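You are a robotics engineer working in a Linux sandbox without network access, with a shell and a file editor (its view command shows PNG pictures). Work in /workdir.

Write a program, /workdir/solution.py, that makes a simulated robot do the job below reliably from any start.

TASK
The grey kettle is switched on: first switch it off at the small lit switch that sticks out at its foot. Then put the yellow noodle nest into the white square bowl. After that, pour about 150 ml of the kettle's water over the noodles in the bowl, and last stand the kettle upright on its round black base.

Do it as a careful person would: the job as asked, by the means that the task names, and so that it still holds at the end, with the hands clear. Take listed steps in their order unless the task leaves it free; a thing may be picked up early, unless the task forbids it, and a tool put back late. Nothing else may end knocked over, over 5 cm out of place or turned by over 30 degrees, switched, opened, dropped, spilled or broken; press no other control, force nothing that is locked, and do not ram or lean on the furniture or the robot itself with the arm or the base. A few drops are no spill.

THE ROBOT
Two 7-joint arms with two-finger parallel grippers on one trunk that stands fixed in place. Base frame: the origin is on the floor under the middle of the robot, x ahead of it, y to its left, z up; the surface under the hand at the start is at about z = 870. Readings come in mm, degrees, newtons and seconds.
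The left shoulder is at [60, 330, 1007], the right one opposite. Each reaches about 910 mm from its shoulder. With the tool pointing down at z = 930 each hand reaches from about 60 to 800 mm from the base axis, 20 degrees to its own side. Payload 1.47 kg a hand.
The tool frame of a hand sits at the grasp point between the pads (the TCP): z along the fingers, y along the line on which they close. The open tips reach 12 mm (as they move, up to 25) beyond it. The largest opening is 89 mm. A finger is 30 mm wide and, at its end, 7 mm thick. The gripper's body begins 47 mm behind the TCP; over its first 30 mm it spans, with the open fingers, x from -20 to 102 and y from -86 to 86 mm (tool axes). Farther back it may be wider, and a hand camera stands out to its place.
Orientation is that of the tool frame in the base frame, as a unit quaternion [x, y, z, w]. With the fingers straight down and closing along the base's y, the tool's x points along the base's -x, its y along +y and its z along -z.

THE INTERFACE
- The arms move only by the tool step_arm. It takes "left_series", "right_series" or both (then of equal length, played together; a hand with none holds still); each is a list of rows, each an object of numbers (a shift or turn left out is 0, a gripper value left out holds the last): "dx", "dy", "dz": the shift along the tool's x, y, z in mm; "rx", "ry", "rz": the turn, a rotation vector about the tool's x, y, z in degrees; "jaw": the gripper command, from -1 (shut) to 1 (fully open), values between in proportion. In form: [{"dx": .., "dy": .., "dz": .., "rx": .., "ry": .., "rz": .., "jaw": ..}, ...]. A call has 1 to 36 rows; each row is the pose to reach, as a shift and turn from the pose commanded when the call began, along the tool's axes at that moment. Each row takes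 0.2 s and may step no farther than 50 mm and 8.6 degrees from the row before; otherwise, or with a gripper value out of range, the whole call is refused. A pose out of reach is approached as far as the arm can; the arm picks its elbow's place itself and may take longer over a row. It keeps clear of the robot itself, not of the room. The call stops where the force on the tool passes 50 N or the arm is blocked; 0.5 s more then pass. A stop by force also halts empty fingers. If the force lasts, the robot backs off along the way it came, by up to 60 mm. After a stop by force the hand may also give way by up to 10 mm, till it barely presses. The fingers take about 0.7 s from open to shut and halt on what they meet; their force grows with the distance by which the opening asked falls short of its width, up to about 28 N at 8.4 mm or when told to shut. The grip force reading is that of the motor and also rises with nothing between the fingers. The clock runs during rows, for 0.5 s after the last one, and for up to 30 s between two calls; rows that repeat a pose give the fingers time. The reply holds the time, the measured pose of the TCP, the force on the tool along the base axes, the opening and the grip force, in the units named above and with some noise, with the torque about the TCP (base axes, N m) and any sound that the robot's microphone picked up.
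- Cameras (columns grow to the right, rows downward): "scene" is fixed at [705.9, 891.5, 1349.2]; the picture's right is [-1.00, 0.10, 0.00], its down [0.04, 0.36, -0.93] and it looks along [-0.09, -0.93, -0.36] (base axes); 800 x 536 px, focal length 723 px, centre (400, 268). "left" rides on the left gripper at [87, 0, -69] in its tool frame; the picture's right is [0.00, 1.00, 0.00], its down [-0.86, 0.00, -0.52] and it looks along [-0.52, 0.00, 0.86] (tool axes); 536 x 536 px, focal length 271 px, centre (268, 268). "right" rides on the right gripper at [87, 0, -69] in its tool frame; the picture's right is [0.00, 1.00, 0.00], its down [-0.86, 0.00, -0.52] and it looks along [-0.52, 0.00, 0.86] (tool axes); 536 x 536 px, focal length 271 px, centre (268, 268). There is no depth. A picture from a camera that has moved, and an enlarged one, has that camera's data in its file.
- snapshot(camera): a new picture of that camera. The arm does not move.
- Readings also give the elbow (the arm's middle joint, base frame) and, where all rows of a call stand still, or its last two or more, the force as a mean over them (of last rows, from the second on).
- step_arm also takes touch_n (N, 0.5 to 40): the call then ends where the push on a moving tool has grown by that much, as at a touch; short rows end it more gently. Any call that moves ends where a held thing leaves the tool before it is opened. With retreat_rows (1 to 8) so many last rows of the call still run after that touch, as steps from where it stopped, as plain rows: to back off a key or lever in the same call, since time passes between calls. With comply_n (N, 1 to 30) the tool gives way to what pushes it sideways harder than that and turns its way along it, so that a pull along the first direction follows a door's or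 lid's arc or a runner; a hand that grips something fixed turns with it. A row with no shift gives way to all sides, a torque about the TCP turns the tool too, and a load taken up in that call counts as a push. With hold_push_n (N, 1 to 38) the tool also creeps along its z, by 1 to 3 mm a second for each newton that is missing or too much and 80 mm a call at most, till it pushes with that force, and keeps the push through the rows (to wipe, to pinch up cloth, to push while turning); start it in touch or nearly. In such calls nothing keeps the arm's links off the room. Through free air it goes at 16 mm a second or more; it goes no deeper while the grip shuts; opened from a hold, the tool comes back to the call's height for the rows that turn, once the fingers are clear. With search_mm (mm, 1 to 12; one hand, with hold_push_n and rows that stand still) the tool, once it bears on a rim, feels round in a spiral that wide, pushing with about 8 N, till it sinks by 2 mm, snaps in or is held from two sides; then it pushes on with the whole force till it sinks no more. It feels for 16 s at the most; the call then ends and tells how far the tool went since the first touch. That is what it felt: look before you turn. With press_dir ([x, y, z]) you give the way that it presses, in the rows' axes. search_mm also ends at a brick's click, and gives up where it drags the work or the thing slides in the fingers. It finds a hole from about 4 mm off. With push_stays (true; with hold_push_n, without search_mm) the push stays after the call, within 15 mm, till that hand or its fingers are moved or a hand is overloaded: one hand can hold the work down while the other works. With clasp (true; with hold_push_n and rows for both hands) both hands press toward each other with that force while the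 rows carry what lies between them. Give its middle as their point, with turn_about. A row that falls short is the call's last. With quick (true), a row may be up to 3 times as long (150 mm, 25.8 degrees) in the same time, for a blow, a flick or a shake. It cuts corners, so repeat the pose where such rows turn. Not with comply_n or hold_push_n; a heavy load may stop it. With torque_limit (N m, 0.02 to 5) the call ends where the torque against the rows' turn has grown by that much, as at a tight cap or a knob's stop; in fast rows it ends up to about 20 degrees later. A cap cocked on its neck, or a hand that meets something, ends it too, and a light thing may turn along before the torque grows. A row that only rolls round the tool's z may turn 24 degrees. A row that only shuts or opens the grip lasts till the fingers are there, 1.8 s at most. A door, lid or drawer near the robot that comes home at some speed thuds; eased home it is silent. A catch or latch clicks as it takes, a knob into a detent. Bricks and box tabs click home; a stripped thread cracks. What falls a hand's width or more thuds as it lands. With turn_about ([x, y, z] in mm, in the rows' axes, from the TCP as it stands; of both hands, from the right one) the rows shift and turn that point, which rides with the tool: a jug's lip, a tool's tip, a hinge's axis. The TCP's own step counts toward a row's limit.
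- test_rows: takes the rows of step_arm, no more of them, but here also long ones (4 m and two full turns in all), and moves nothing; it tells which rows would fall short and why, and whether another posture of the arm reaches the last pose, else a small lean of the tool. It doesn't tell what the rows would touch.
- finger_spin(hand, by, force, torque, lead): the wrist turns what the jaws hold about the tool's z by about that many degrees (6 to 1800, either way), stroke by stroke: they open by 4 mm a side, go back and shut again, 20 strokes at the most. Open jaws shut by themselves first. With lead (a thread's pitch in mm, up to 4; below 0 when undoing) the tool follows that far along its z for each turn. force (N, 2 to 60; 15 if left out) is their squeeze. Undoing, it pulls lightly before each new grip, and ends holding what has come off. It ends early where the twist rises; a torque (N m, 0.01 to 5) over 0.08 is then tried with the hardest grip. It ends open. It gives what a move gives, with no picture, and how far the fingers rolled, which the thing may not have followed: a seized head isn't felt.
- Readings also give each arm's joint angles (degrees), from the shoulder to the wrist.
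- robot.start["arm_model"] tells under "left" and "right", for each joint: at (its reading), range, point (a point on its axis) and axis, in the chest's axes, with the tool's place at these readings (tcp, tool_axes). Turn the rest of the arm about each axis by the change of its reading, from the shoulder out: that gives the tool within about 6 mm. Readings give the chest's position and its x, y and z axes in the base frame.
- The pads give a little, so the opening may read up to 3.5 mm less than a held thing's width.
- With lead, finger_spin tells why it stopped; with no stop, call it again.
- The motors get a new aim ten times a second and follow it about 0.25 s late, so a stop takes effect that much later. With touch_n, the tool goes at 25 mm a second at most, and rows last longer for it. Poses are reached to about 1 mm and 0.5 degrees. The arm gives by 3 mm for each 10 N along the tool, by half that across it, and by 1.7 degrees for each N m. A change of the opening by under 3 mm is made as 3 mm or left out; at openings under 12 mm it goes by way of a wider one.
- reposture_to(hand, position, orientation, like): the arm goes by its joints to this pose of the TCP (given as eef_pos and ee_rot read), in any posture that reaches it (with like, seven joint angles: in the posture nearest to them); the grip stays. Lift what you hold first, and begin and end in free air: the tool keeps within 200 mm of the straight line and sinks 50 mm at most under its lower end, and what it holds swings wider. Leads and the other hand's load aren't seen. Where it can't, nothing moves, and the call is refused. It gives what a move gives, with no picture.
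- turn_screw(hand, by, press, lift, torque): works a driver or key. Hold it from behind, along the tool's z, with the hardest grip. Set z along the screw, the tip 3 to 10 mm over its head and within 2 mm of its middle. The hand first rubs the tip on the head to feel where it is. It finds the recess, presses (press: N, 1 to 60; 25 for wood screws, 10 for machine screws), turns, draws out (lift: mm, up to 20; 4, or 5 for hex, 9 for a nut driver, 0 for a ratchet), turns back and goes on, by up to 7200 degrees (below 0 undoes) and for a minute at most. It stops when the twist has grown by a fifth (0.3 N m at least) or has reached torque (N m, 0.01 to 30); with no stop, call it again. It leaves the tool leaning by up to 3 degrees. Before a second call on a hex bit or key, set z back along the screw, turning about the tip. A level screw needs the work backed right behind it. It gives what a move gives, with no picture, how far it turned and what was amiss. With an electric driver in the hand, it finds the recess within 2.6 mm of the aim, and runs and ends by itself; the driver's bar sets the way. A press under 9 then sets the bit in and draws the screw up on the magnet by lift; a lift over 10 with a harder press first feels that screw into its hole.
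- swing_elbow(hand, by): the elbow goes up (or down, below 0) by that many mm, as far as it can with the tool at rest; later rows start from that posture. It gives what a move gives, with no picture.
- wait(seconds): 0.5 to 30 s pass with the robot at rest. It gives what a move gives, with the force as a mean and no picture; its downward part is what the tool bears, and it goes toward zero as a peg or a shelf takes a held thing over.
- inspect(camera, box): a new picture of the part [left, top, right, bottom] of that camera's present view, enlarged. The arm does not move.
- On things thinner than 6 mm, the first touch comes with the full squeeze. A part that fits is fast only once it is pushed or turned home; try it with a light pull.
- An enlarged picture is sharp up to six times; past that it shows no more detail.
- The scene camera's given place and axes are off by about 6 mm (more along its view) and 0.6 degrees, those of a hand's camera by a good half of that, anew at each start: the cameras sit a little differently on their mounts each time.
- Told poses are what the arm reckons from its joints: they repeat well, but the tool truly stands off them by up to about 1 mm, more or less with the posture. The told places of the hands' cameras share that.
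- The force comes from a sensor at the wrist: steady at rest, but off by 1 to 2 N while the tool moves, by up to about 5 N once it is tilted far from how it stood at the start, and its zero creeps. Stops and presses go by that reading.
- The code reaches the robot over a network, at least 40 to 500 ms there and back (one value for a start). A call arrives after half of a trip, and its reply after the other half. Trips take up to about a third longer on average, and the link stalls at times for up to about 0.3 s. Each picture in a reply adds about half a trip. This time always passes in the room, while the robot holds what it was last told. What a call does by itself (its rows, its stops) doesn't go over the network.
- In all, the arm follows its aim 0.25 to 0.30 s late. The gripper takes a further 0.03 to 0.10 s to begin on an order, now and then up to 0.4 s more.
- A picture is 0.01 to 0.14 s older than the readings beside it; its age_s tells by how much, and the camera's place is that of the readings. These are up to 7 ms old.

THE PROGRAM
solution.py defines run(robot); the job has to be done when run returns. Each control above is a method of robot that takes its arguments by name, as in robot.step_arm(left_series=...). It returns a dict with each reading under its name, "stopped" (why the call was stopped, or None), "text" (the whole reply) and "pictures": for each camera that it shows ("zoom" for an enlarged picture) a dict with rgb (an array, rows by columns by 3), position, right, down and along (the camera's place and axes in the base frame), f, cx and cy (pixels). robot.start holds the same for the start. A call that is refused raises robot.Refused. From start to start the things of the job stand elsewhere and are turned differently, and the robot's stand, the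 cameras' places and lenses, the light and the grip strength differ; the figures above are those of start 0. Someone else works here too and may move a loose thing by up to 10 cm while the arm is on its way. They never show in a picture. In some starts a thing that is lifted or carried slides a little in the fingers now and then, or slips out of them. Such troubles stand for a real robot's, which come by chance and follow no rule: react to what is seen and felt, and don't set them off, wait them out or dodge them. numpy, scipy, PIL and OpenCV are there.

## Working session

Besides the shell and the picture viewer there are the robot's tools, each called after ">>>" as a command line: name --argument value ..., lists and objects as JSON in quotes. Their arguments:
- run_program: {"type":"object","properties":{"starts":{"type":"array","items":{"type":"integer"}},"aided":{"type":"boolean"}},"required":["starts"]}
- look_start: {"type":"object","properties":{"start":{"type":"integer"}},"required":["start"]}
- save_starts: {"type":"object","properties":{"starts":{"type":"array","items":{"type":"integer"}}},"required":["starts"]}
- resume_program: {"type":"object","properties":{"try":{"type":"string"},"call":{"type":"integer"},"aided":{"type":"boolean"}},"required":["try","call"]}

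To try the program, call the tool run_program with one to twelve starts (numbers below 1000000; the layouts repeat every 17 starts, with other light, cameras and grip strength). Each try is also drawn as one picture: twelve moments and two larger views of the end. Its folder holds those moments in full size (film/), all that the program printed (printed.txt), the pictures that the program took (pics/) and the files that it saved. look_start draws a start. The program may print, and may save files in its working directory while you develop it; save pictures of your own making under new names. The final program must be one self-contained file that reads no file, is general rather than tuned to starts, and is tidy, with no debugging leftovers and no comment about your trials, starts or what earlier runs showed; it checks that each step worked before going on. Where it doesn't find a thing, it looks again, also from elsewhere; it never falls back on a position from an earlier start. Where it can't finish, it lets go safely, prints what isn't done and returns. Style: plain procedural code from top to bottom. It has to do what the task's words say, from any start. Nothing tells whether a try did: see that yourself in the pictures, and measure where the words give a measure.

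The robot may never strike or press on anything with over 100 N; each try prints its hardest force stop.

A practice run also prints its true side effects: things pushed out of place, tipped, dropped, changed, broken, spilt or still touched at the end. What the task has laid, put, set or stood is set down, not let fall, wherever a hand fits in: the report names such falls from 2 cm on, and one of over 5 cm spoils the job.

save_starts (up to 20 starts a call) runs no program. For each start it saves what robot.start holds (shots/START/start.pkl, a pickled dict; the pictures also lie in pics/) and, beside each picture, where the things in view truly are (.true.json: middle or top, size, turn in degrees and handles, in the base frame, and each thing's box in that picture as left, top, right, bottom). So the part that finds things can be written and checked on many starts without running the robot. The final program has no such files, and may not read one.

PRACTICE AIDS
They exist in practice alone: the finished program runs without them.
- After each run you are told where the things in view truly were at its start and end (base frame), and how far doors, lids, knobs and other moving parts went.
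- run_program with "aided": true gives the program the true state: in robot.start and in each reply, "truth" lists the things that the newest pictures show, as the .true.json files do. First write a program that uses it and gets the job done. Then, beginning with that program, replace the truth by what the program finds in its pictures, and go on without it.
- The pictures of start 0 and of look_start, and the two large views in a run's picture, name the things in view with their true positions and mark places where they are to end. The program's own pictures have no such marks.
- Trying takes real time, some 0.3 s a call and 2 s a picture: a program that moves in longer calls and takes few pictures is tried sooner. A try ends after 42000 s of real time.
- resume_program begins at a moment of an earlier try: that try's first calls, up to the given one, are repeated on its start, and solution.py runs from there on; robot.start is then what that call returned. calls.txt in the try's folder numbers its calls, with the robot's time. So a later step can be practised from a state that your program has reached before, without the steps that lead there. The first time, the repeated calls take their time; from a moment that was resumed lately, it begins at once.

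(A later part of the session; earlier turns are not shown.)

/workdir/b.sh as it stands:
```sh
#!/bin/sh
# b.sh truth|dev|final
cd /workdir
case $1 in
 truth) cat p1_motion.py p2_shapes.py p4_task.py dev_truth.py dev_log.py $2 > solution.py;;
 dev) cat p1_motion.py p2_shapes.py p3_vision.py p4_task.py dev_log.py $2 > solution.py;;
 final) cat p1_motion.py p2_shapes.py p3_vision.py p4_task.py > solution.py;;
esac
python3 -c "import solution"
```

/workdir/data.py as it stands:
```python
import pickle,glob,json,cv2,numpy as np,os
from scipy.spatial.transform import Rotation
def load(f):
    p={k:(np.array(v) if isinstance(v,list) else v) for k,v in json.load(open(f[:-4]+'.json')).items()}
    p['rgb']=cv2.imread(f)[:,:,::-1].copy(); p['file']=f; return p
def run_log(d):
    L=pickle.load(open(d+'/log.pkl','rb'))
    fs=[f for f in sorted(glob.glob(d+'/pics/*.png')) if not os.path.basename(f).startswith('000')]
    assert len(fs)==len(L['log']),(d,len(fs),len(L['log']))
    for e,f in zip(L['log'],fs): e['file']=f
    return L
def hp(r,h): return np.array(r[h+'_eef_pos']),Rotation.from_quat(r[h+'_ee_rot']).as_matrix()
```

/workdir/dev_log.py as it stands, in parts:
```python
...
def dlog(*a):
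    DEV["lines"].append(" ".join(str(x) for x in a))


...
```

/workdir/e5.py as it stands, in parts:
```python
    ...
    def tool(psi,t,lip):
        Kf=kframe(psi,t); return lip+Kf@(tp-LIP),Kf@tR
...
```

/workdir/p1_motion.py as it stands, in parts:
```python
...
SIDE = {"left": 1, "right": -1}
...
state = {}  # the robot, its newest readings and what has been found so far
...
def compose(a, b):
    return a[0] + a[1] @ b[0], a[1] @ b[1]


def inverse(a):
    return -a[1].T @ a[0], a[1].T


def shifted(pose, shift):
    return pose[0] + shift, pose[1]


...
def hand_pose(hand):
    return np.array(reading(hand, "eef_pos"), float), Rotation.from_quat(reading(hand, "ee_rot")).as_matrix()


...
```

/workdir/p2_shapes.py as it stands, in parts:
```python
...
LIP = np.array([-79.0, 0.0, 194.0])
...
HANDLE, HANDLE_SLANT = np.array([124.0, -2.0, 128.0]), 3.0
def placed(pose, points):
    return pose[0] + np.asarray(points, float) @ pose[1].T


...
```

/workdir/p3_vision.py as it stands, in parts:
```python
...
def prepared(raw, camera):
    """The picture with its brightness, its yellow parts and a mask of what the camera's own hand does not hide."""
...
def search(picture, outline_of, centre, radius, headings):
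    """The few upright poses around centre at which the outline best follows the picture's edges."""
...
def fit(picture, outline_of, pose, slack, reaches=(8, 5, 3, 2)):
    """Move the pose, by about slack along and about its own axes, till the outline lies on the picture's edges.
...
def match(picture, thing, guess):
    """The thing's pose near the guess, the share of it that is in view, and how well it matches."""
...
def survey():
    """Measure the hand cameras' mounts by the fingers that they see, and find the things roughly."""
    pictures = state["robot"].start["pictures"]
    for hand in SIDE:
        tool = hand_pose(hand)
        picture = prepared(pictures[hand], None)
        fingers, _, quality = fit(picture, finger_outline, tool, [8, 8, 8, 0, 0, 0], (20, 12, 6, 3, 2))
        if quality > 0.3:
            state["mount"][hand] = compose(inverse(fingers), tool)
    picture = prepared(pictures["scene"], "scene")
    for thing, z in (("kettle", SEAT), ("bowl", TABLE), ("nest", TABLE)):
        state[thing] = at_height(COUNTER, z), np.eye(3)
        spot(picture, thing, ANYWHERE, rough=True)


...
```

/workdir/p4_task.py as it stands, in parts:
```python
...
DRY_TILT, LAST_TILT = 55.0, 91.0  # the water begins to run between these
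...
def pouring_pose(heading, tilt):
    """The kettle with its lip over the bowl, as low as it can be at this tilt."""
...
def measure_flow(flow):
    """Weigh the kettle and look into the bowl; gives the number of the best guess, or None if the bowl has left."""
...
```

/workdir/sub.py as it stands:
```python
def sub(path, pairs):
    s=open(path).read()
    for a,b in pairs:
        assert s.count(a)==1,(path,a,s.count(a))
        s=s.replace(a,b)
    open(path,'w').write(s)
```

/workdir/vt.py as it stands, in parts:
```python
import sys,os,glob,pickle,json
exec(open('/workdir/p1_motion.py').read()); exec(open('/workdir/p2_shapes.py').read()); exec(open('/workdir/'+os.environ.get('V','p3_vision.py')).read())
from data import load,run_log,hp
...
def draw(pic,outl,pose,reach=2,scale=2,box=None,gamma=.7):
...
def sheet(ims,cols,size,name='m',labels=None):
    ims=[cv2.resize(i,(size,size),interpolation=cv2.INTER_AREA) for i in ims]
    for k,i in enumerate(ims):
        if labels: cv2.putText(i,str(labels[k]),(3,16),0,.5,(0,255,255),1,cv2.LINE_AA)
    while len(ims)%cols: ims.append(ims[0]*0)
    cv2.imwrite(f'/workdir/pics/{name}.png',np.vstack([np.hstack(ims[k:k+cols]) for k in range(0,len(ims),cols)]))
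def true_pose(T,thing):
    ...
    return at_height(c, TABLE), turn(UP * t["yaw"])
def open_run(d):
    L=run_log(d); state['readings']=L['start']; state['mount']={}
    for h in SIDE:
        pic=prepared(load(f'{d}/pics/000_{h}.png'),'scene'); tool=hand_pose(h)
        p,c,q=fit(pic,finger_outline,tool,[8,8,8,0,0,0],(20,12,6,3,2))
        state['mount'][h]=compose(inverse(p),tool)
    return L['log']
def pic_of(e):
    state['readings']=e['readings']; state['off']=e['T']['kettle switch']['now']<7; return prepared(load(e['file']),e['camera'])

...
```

View /workdir/runs/025_start86/film.png

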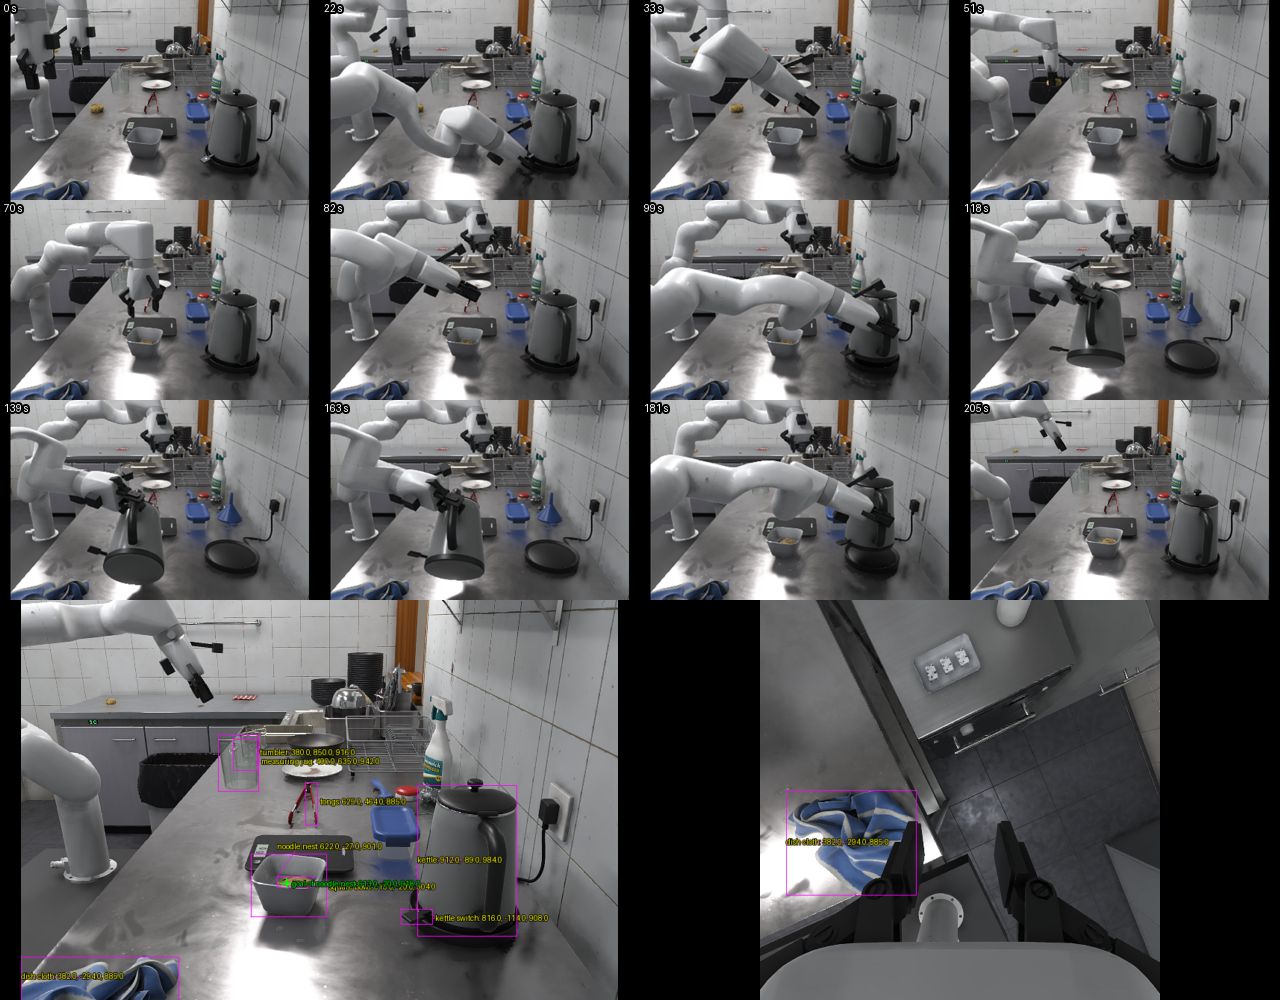

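```bash
cd /workdir && cat > w30.py <<'EOF'
exec(open('vt.py').read())
for d in sorted(glob.glob('runs/025_start*')):
    L=run_log(d); state['readings']=L['start']; state['mount']={}; o=[]
    for h in SIDE:
        pic=prepared(load(f'{d}/pics/000_{h}.png'),'scene'); tool=hand_pose(h)
        p,c,q=fit(pic,finger_outline,tool,[8,8,8,0,0,0],(20,12,6,3,2))
        state['mount'][h]=compose(inverse(p),tool); o.append(f"{h} f={pic['f']:.0f} {state['mount'][h][0]} q={q:.2f}")
    E=[]
    for e in L['log']:
        if 'measure_grip' in e['who']:
            pic=pic_of(e); t=true_pose(e['T'],'kettle'); th=compose(t,(HANDLE,np.eye(3)))
            p,s,q=fit(pic,held_outline,th,[20,20,20,4,4,4],(24,14,8,4,3)); K=compose(p,(-HANDLE,np.eye(3)))
            dd=placed(K,[0,0,120])-placed(t,[0,0,120]); E.append([dd@pic['right'],dd@pic['down'],dd@pic['along']])
    print(d[5:],*o,'cam err',np.median(E,0),np.std(E,0))
EOF
python3 w30.py
```

```text
025_start72 left f=271 [ 0.3 -1.2 -3.1] q=0.48 right f=271 [0.4 1.2 0.2] q=0.97 cam err [ 1.   0.5 -5.8] [0.6 0.8 0.7]
025_start77 left f=271 [-1.5 -0.6  4.1] q=1.00 right f=271 [2.1 1.2 0.1] q=0.92 cam err [ 5.   0.7 -3.3] [1.7 0.7 1.9]
025_start78 left f=271 [ 0.6 -2.6  1.7] q=0.88 right f=271 [-2.   1.5 -0.3] q=0.89 cam err [ 0.2  0.4 -1.2] [0.8 0.3 1.9]
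025_start79 left f=271 [-3.8 -1.9  2. ] q=0.78 right f=271 [ 6.  -1.3 -5. ] q=0.83 cam err [ 0.3 -0.2 -1.2] [1.1 0.4 0.4]
025_start80 left f=271 [-2.5 -1.  -0.3] q=0.86 right f=271 [ 4.7  0.6 -1.2] q=0.84 cam err [ 2.7  1.2 -0. ] [0.9 0.5 1.8]
025_start81 left f=271 [-4.9  0.   3.2] q=0.77 right f=271 [ 0.3 -1.1 -2.2] q=0.91 cam err [ 0.7 -2.2 -0.7] [0.8 1.  0.3]
025_start82 left f=271 [ 1.1 -3.6  1.2] q=0.92 right f=271 [-1.8 -0.7 -1.6] q=0.84 cam err [-0.1 -0.4 -1.5] [0.9 1.5 1.9]
025_start83 left f=271 [-1.8 -2.7  2.7] q=0.85 right f=271 [-0.7  0.3  1.3] q=0.51 cam err [-1.2  2.  -1.2] [1.4 2.9 2. ]
025_start84 left f=271 [ 0.6  1.2 -1.4] q=0.48 right f=271 [ 2.3 -0.3 -1.1] q=0.86 cam err [-2.1 -1.7 -6.5] [0.9 0.8 0.6]
025_start85 left f=271 [ 1.1  2.  -4.7] q=0.97 right f=271 [ 1.2  1.4 -2.2] q=0.82 cam err [0.9 0.4 0.4] [0.9 0.8 1.4]
025_start86 left f=271 [-3.7 -0.1 -1.9] q=0.32 right f=271 [ 1.1  1.1 -5.2] q=0.82 cam err [  0.3   8.2 -13.9] [0.8 0.7 1. ]
025_start87 left f=271 [ 0.8 -0.  -0.3] q=0.85 right f=271 [-4.6  0.5 11.3] q=0.85 cam err [3.7 0.8 0.3] [0.5 1.5 0.8]
```

```bash
cd /workdir && cat > w31.py <<'EOF'
exec(open('vt.py').read())
ims=[];lab=[]
for a in sys.argv[1:]:
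    d,h=a.split(':'); d='runs/'+d
    L=run_log(d); state['readings']=L['start']; state['mount']={}
    pic=prepared(load(f'{d}/pics/000_{h}.png'),'scene'); tool=hand_pose(h)
    F=[fit(pic,finger_outline,compose(tool,(np.array([x,0,z]),np.eye(3))),[8,8,8,0,0,0],(20,12,6,3,2)) for x in (0,-6,6) for z in (0,-7,7)]
    for p,c,q in (F[0],max(F,key=lambda f:f[2])):
        ims.append(draw(pic,finger_outline,p,box='auto',scale=3,gamma=.5)); lab.append(f"{a} {compose(inverse(p),tool)[0]} {q:.2f}")
sheet(ims,4,480,'m',lab)
EOF
python3 w31.py 025_start86:left 025_start84:left 025_start72:left 025_start83:right
```

```text
(no output)
```

View /workdir/pics/m.png

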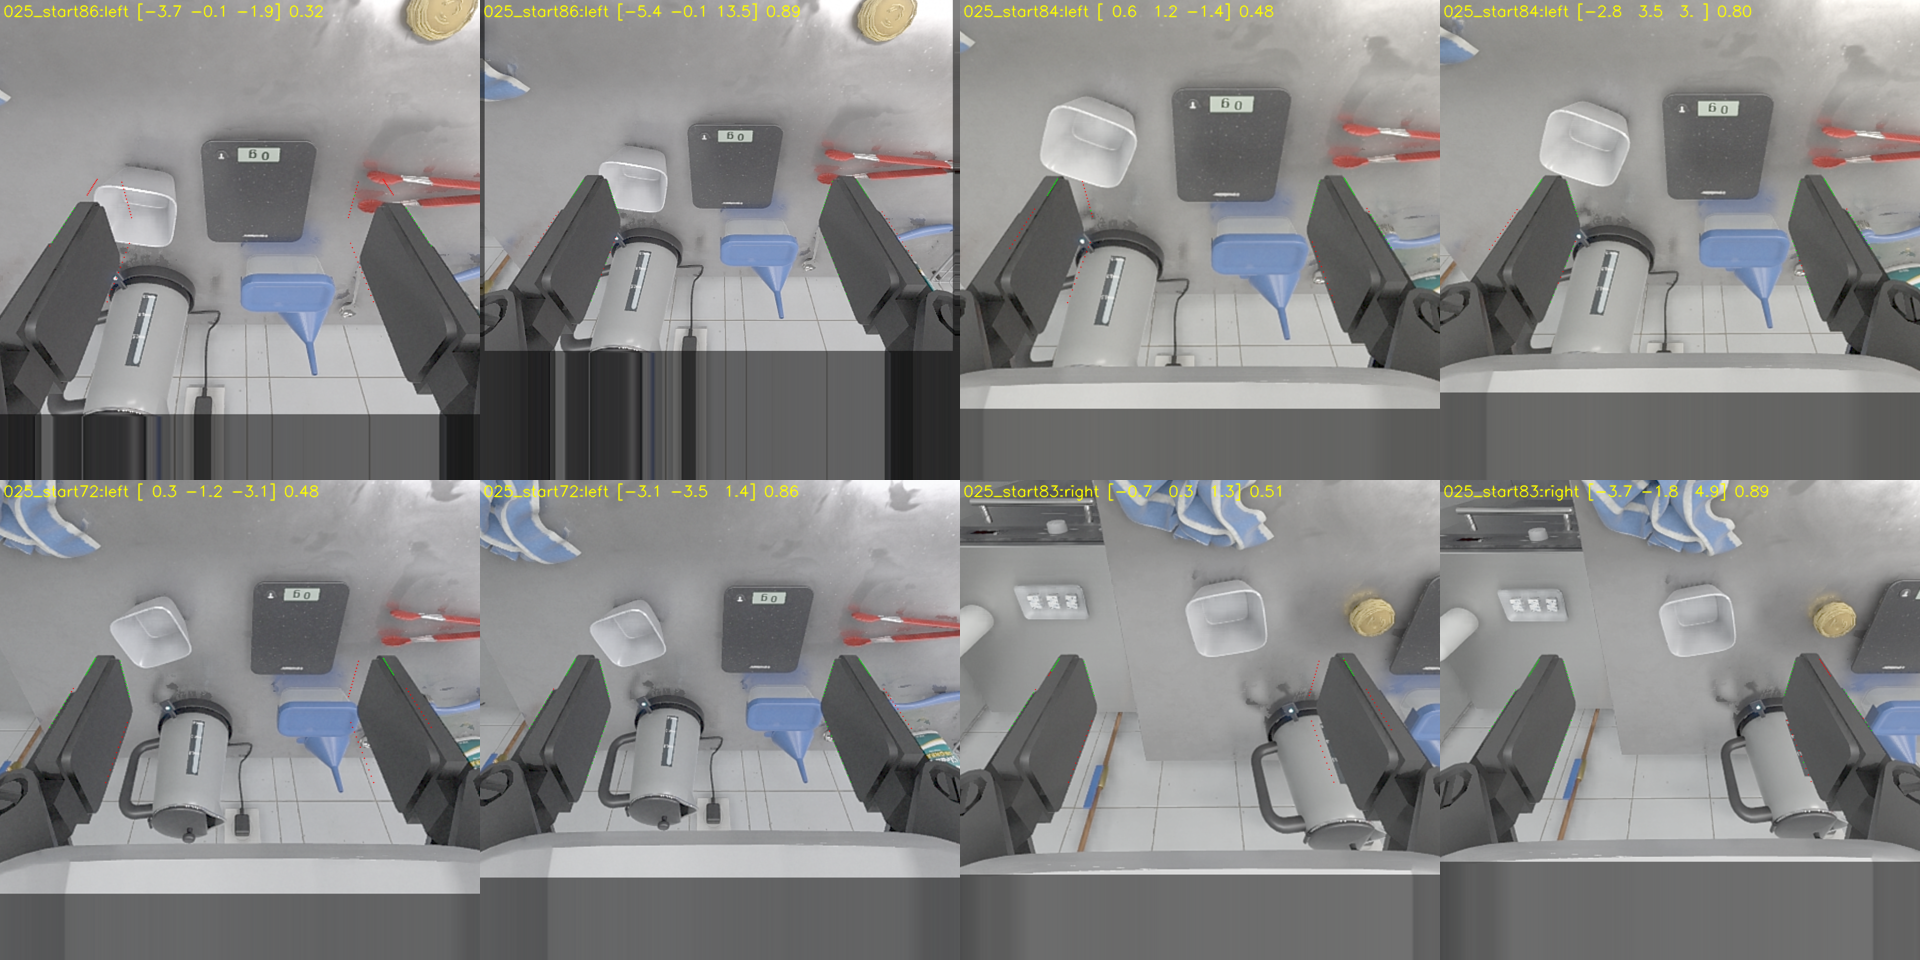

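```bash
cd /workdir && python3 - <<'EOF'
from sub import sub
sub('p3_vision.py',[('''        fingers, _, quality = fit(picture, finger_outline, tool, [8, 8, 8, 0, 0, 0], (20, 12, 6, 3, 2))
        if quality > 0.3:
''','''        fingers, _, quality = max((fit(picture, finger_outline, shifted(tool, tool[1] @ offset), [8, 8, 8, 0, 0, 0], (20, 12, 6, 3, 2))
                                   for offset in itertools.product((0, -6, 6), (0, -5, 5), (0, -7, 7, -14, 14))),
                                  key=lambda item: item[2])
        if quality > 0.5:
''')])
sub('vt.py',[('''        p,c,q=fit(pic,finger_outline,tool,[8,8,8,0,0,0],(20,12,6,3,2))
        state''','''        p,c,q=mfit(pic,tool)
        state'''),('def open_run(d):','''def mfit(pic,tool): return max((fit(pic,finger_outline,shifted(tool,tool[1]@o),[8,8,8,0,0,0],(20,12,6,3,2)) for o in itertools.product((0,-6,6),(0,-5,5),(0,-7,7,-14,14))),key=lambda f:f[2])
def open_run(d):''')])
sub('w30.py',[("fit(pic,finger_outline,tool,[8,8,8,0,0,0],(20,12,6,3,2))","mfit(pic,tool)"),("'runs/025_start*'","'runs/02[2-5]_start*'"),("if 'measure_grip' in e['who']:","if 'measure_grip' in e['who'] or 'check_grip' in e['who']:"),("print(d[5:],*o,'cam err',np.median(E,0),np.std(E,0))","print(d[5:],*o,'cam err',np.median(E,0) if E else '')")])
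EOF
time python3 w30.py | sed 's/f=271 //g'
```

```text
022_start17 left [ 2.4 -4.   1. ] q=0.94 right [-1.4  1.3  0.8] q=0.83 cam err [-0.3 -0.6 -2.9]
022_start18 left [-4.1 -0.5  5.8] q=0.81 right [-1.6 -1.   2.4] q=0.82 cam err [ 0.7 -2.8 -2.5]
022_start19 left [-2.  -1.7 -0.8] q=0.90 right [ 2.6  0.7 -5.1] q=0.85 cam err 
022_start21 left [-2.5 -1.2  2.3] q=0.84 right [-0.9 -1.   6.2] q=0.84 cam err [ 0.6 -4.1 -2.1]
022_start22 left [-2.8 -0.9  6.3] q=0.98 right [-0.8 -0.9  0.7] q=0.83 cam err [ 0.9 -0.2 -1.5]
022_start23 left [4.4 0.1 0.3] q=0.92 right [-5.4 -0.8  6.3] q=0.78 cam err [ 4.1  1.9 -1.4]
022_start24 left [-1.6  1.8 11.5] q=0.81 right [-3.7 -0.7  1.7] q=0.73 cam err [ 2.1  0.3 -0.1]
022_start27 left [ 2.3  0.9 -2.4] q=0.95 right [ 2.2  0.8 -2.6] q=0.98 cam err [-2.6 -4.9 -1.4]
022_start31 left [ 1.6 -1.5  2.1] q=0.99 right [-0.5 -0.3  2.6] q=0.82 cam err [-0.8 -2.  -0.6]
022_start32 left [-3.   0.8  7.6] q=0.95 right [-2.7  2.3  5. ] q=0.91 cam err [ 2.8  0.7 -1.5]
022_start33 left [ 0.2 -4.4  6.3] q=0.80 right [ 2.5 -1.4 -5.4] q=0.89 cam err [ 5.5 -1.  -3.2]
022_start46 left [ 3.5 -3.7 -4.2] q=0.96 right [ 3.7 -1.5 -0.1] q=0.90 cam err [ 2.4 -1.5 -1.8]
023_start34 left [-3.1 -1.8  3. ] q=0.90 right [-7.1  0.2  8. ] q=0.70 cam err [ 2.2  0.2 -1.8]
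023_start35 left [-1.6  0.9 -2.2] q=0.81 right [-2.7 -2.5  7. ] q=0.79 cam err [ 0.4 -2.7 -1.2]
023_start36 left [-0.4 -1.5  6.9] q=0.92 right [ 2.2  0.  -2. ] q=0.95 cam err [2.7 2.1 0.5]
023_start39 left [-0.1  1.6  2.7] q=0.82 right [-1.8 -0.4  1.8] q=0.98 cam err [ 0.8 -2.1 -1.1]
023_start41 left [-5.7  0.8  2.3] q=0.98 right [-5.8  2.6 -1.6] q=0.80 cam err [ 2.5  0.4 -2.5]
023_start44 left [-3.4  1.6  2.1] q=0.94 right [ 1.   6.3 -4.9] q=0.90 cam err [ 0.4  0.1 -0.9]
023_start47 left [-1.7 -1.8  5. ] q=0.84 right [-3.6 -1.2  4. ] q=0.85 cam err [ 1.4 -2.  -1. ]
023_start48 left [1.2 5.3 0.2] q=0.95 right [-4.8  1.7  3.9] q=0.81 cam err [-0.5 -0.3 -0.3]
023_start49 left [-2.1  3.1  4.8] q=0.89 right [-4.3 -0.3  4.1] q=0.94 cam err [-1.1 -2.3 -1.8]
023_start50 left [ 0.8 -0.4  4.4] q=0.99 right [-4.6 -2.8  8.5] q=0.74 cam err [-0.3  1.4 -0.2]
023_start55 left [ 0.7 -2.7 -4. ] q=0.91 right [-3.2 -1.4  2.6] q=0.85 cam err [ 1.1 -1.9 -1.4]
023_start59 left [-2.8  1.2  3.8] q=0.88 right [0.8 2.8 0.4] q=0.84 cam err [-2.1 -0.7 -0.8]
024_start51 left [ 3.3  0.2 -1.4] q=0.94 right [-2.7  4.   2.4] q=0.69 cam err [ 1.1 -2.2 -2.9]
024_start52 left [-6.2 -0.6 11.9] q=0.68 right [-7.2  0.9  6.9] q=0.71 cam err [ 1.3  0.6 -2.3]
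024_start54 left [1.5 1.1 3.9] q=0.97 right [-0.5 -1.6 -3.7] q=0.80 cam err [ 1.5 -1.4 -1.1]
024_start57 left [-1.2  1.5 -2.6] q=0.97 right [-1.1  2.2 -3.8] q=0.86 cam err [ 0.8 -0.6 -0.1]
024_start58 left [0.9 1.  2.4] q=0.94 right [-2.5  1.3  1.3] q=0.85 cam err [ 2.5  0.9 -2.1]
024_start60 left [-1.3 -1.6 -5.8] q=0.89 right [-2.3 -1.1  2.5] q=0.92 cam err [ 0.5 -3.  -1.9]
024_start62 left [-0.9  1.4  0.9] q=0.99 right [-4.  -2.3  3.7] q=0.86 cam err [-0.4 -0.9 -2.1]
024_start64 left [-3.  -0.3 -0.6] q=0.95 right [-4.6  2.7  8.1] q=0.78 cam err [ 0.  -0.6 -1.6]
024_start65 left [-2.5 -5.7  5.2] q=0.81 right [-0.6 -0.4 -1.2] q=0.85 cam err [ 0.6  1.7 -0.4]
024_start67 left [-0.4 -0.2  1.3] q=0.98 right [1.  3.1 1.2] q=0.99 cam err [-0.9  0.7 -0.3]
024_start72 left [-3.1 -3.5  1.4] q=0.86 right [0.4 1.2 0.5] q=0.98 cam err [-1.   1.1 -1.5]
024_start76 left [-1.6 -1.1  2.1] q=0.98 right [-2.7 -5.3  6.4] q=0.88 cam err [ 0.7  2.2 -1.9]
025_start72 left [-3.1 -3.5  1.4] q=0.86 right [0.4 1.2 0.5] q=0.98 cam err [-0.9  1.1 -0.6]
025_start77 left [-1.5 -0.6  4.1] q=1.00 right [2.2 1.2 0.3] q=0.93 cam err [ 5.   0.7 -3.3]
025_start78 left [ 0.6 -2.6  1.7] q=0.88 right [-2.   1.5 -0.3] q=0.89 cam err [ 0.2  0.4 -1.2]
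025_start79 left [-3.8 -1.9  2. ] q=0.78 right [ 6.  -1.3 -5. ] q=0.83 cam err [ 0.3 -0.2 -1.2]
025_start80 left [-2.5 -1.  -0.3] q=0.86 right [ 4.7  0.6 -1.2] q=0.86 cam err [ 2.7  1.2 -0. ]
025_start81 left [-4.5  0.1  3.2] q=0.90 right [ 0.2 -1.1 -2.2] q=0.93 cam err [ 0.8 -2.5 -0.9]
025_start82 left [ 1.  -3.6  1.1] q=0.93 right [-1.8 -0.7 -1.6] q=0.84 cam err [-0.2 -0.3 -1.6]
025_start83 left [-1.6 -2.6  4.4] q=0.89 right [-3.7 -1.8  4.9] q=0.90 cam err [-1.1  1.   0.3]
025_start84 left [-2.8  3.5  3. ] q=0.81 right [ 2.3 -0.3 -1.1] q=0.86 cam err [ 0.3 -1.1 -1. ]
025_start85 left [ 1.1  2.  -4.7] q=0.97 right [ 1.2  1.4 -2.2] q=0.82 cam err [0.9 0.4 0.4]
025_start86 left [-4.9 -0.2 13.5] q=0.93 right [ 1.1  1.1 -5.2] q=0.82 cam err [ 0.1  1.3 -0.5]
025_start87 left [ 0.7 -0.1 -0.4] q=0.86 right [-4.6  0.5 11.3] q=0.85 cam err [3.7 0.9 0.3]
real	0m40.474s
user	0m39.493s
sys	0m1.080s
```

```bash
cd /workdir && cat > x_dry.py <<'EOF'


def pour_enough(flow, heading):
    g = measure_flow(flow)
    dlog("WATER", g, (placed(true_pose("kettle"), LIP) - placed(pouring_pose(heading, DRY_TILT), LIP)).round())
    return g is not None
EOF
cat > summ3.py <<'EOF'
import sys,glob,re,numpy as np
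np.set_printoptions(precision=0,suppress=True)
for d in sorted(glob.glob(f'runs/{sys.argv[1]}_start*'),key=lambda d:int(d.split('start')[1])):
    try: L=open(d+'/dev.txt').read().split('\n')
    except FileNotFoundError: print(d,'no log'); continue
    T=[l for l in L if re.match(r'\s*\d+\s+[\d.]+ \[',l)]
    odd=[l for l in L if re.search('REFUSED|blocked|out of reach|passed its limit|left the tool|leaves|thud',l)]
    flip=[l.split()[1] for l in T if 'click' in l]
    G=np.array([re.findall(r'-?\d+\.?\d*',l.split('err')[1])[:6] for l in L if 'GRIP' in l] or [[0]*6],float)
    E=[np.hypot(*np.array(re.findall(r'-?\d+\.?\d*',l.split('err')[1])[:2],float)) for l in L if 'SPOT' in l and 'True' in l and 'err [' in l][3:]
    last={}; jumps=[]; now=0
    for l in L:
        if re.match(r'\s*\d+\s+[\d.]+ \[',l): now=l.split()[1]; who=l.split()[3] if len(l.split())>3 else ''
        m=re.match(r'\s+~ (square bowl|kettle|noodle nest) \[(.*?)\]',l)
        if m: jumps.append(f"{m[1].split()[-1]}@{now}") if m[1]=='square bowl' else 0
    print(d[9:],'t',T[-1].split()[1],'n',T[-1].split()[0],'click',*flip,'grips',sum('feel<grip_nest' in l for l in T),'lifts',sum('weigh<take_kettle' in l for l in T),'griperr',len(G),np.abs(G).max(0),'spoterr',round(max(E)),*jumps,*[l[6:] for l in L if l.startswith('WATER') and 'tilt' not in l],open(d+'/printed.txt').read().strip().replace('\n',' | ').split('cpu')[0][-200:])
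    for l in odd[:4]: print('      ',re.sub(r' (T|F)=\[.*?\]| q=\S+| slip=\S*.*?\]\[.*?\]','',l)[:230])
EOF
./b.sh dev x_dry.py; awk 'length>130' p1_motion.py p2_shapes.py p3_vision.py p4_task.py; df -h /workdir | tail -1; du -sh runs
```

```text
    return pixels, normals * (np.sign(np.sum(normals * (pixels - darker), axis=-1)) / (np.linalg.norm(normals, axis=-1) + 1e-9))[..., None]
        fingers, _, quality = max((fit(picture, finger_outline, shifted(tool, tool[1] @ offset), [8, 8, 8, 0, 0, 0], (20, 12, 6, 3, 2))
        if heading is None or not hover(hand, *(over(state["bowl"][0], z, heading, lean) for z in (RIM + 95, TABLE + 33)), gap=gap):
/dev/vda        252G  2.9G   79G   4% /
1.4G	runs
```

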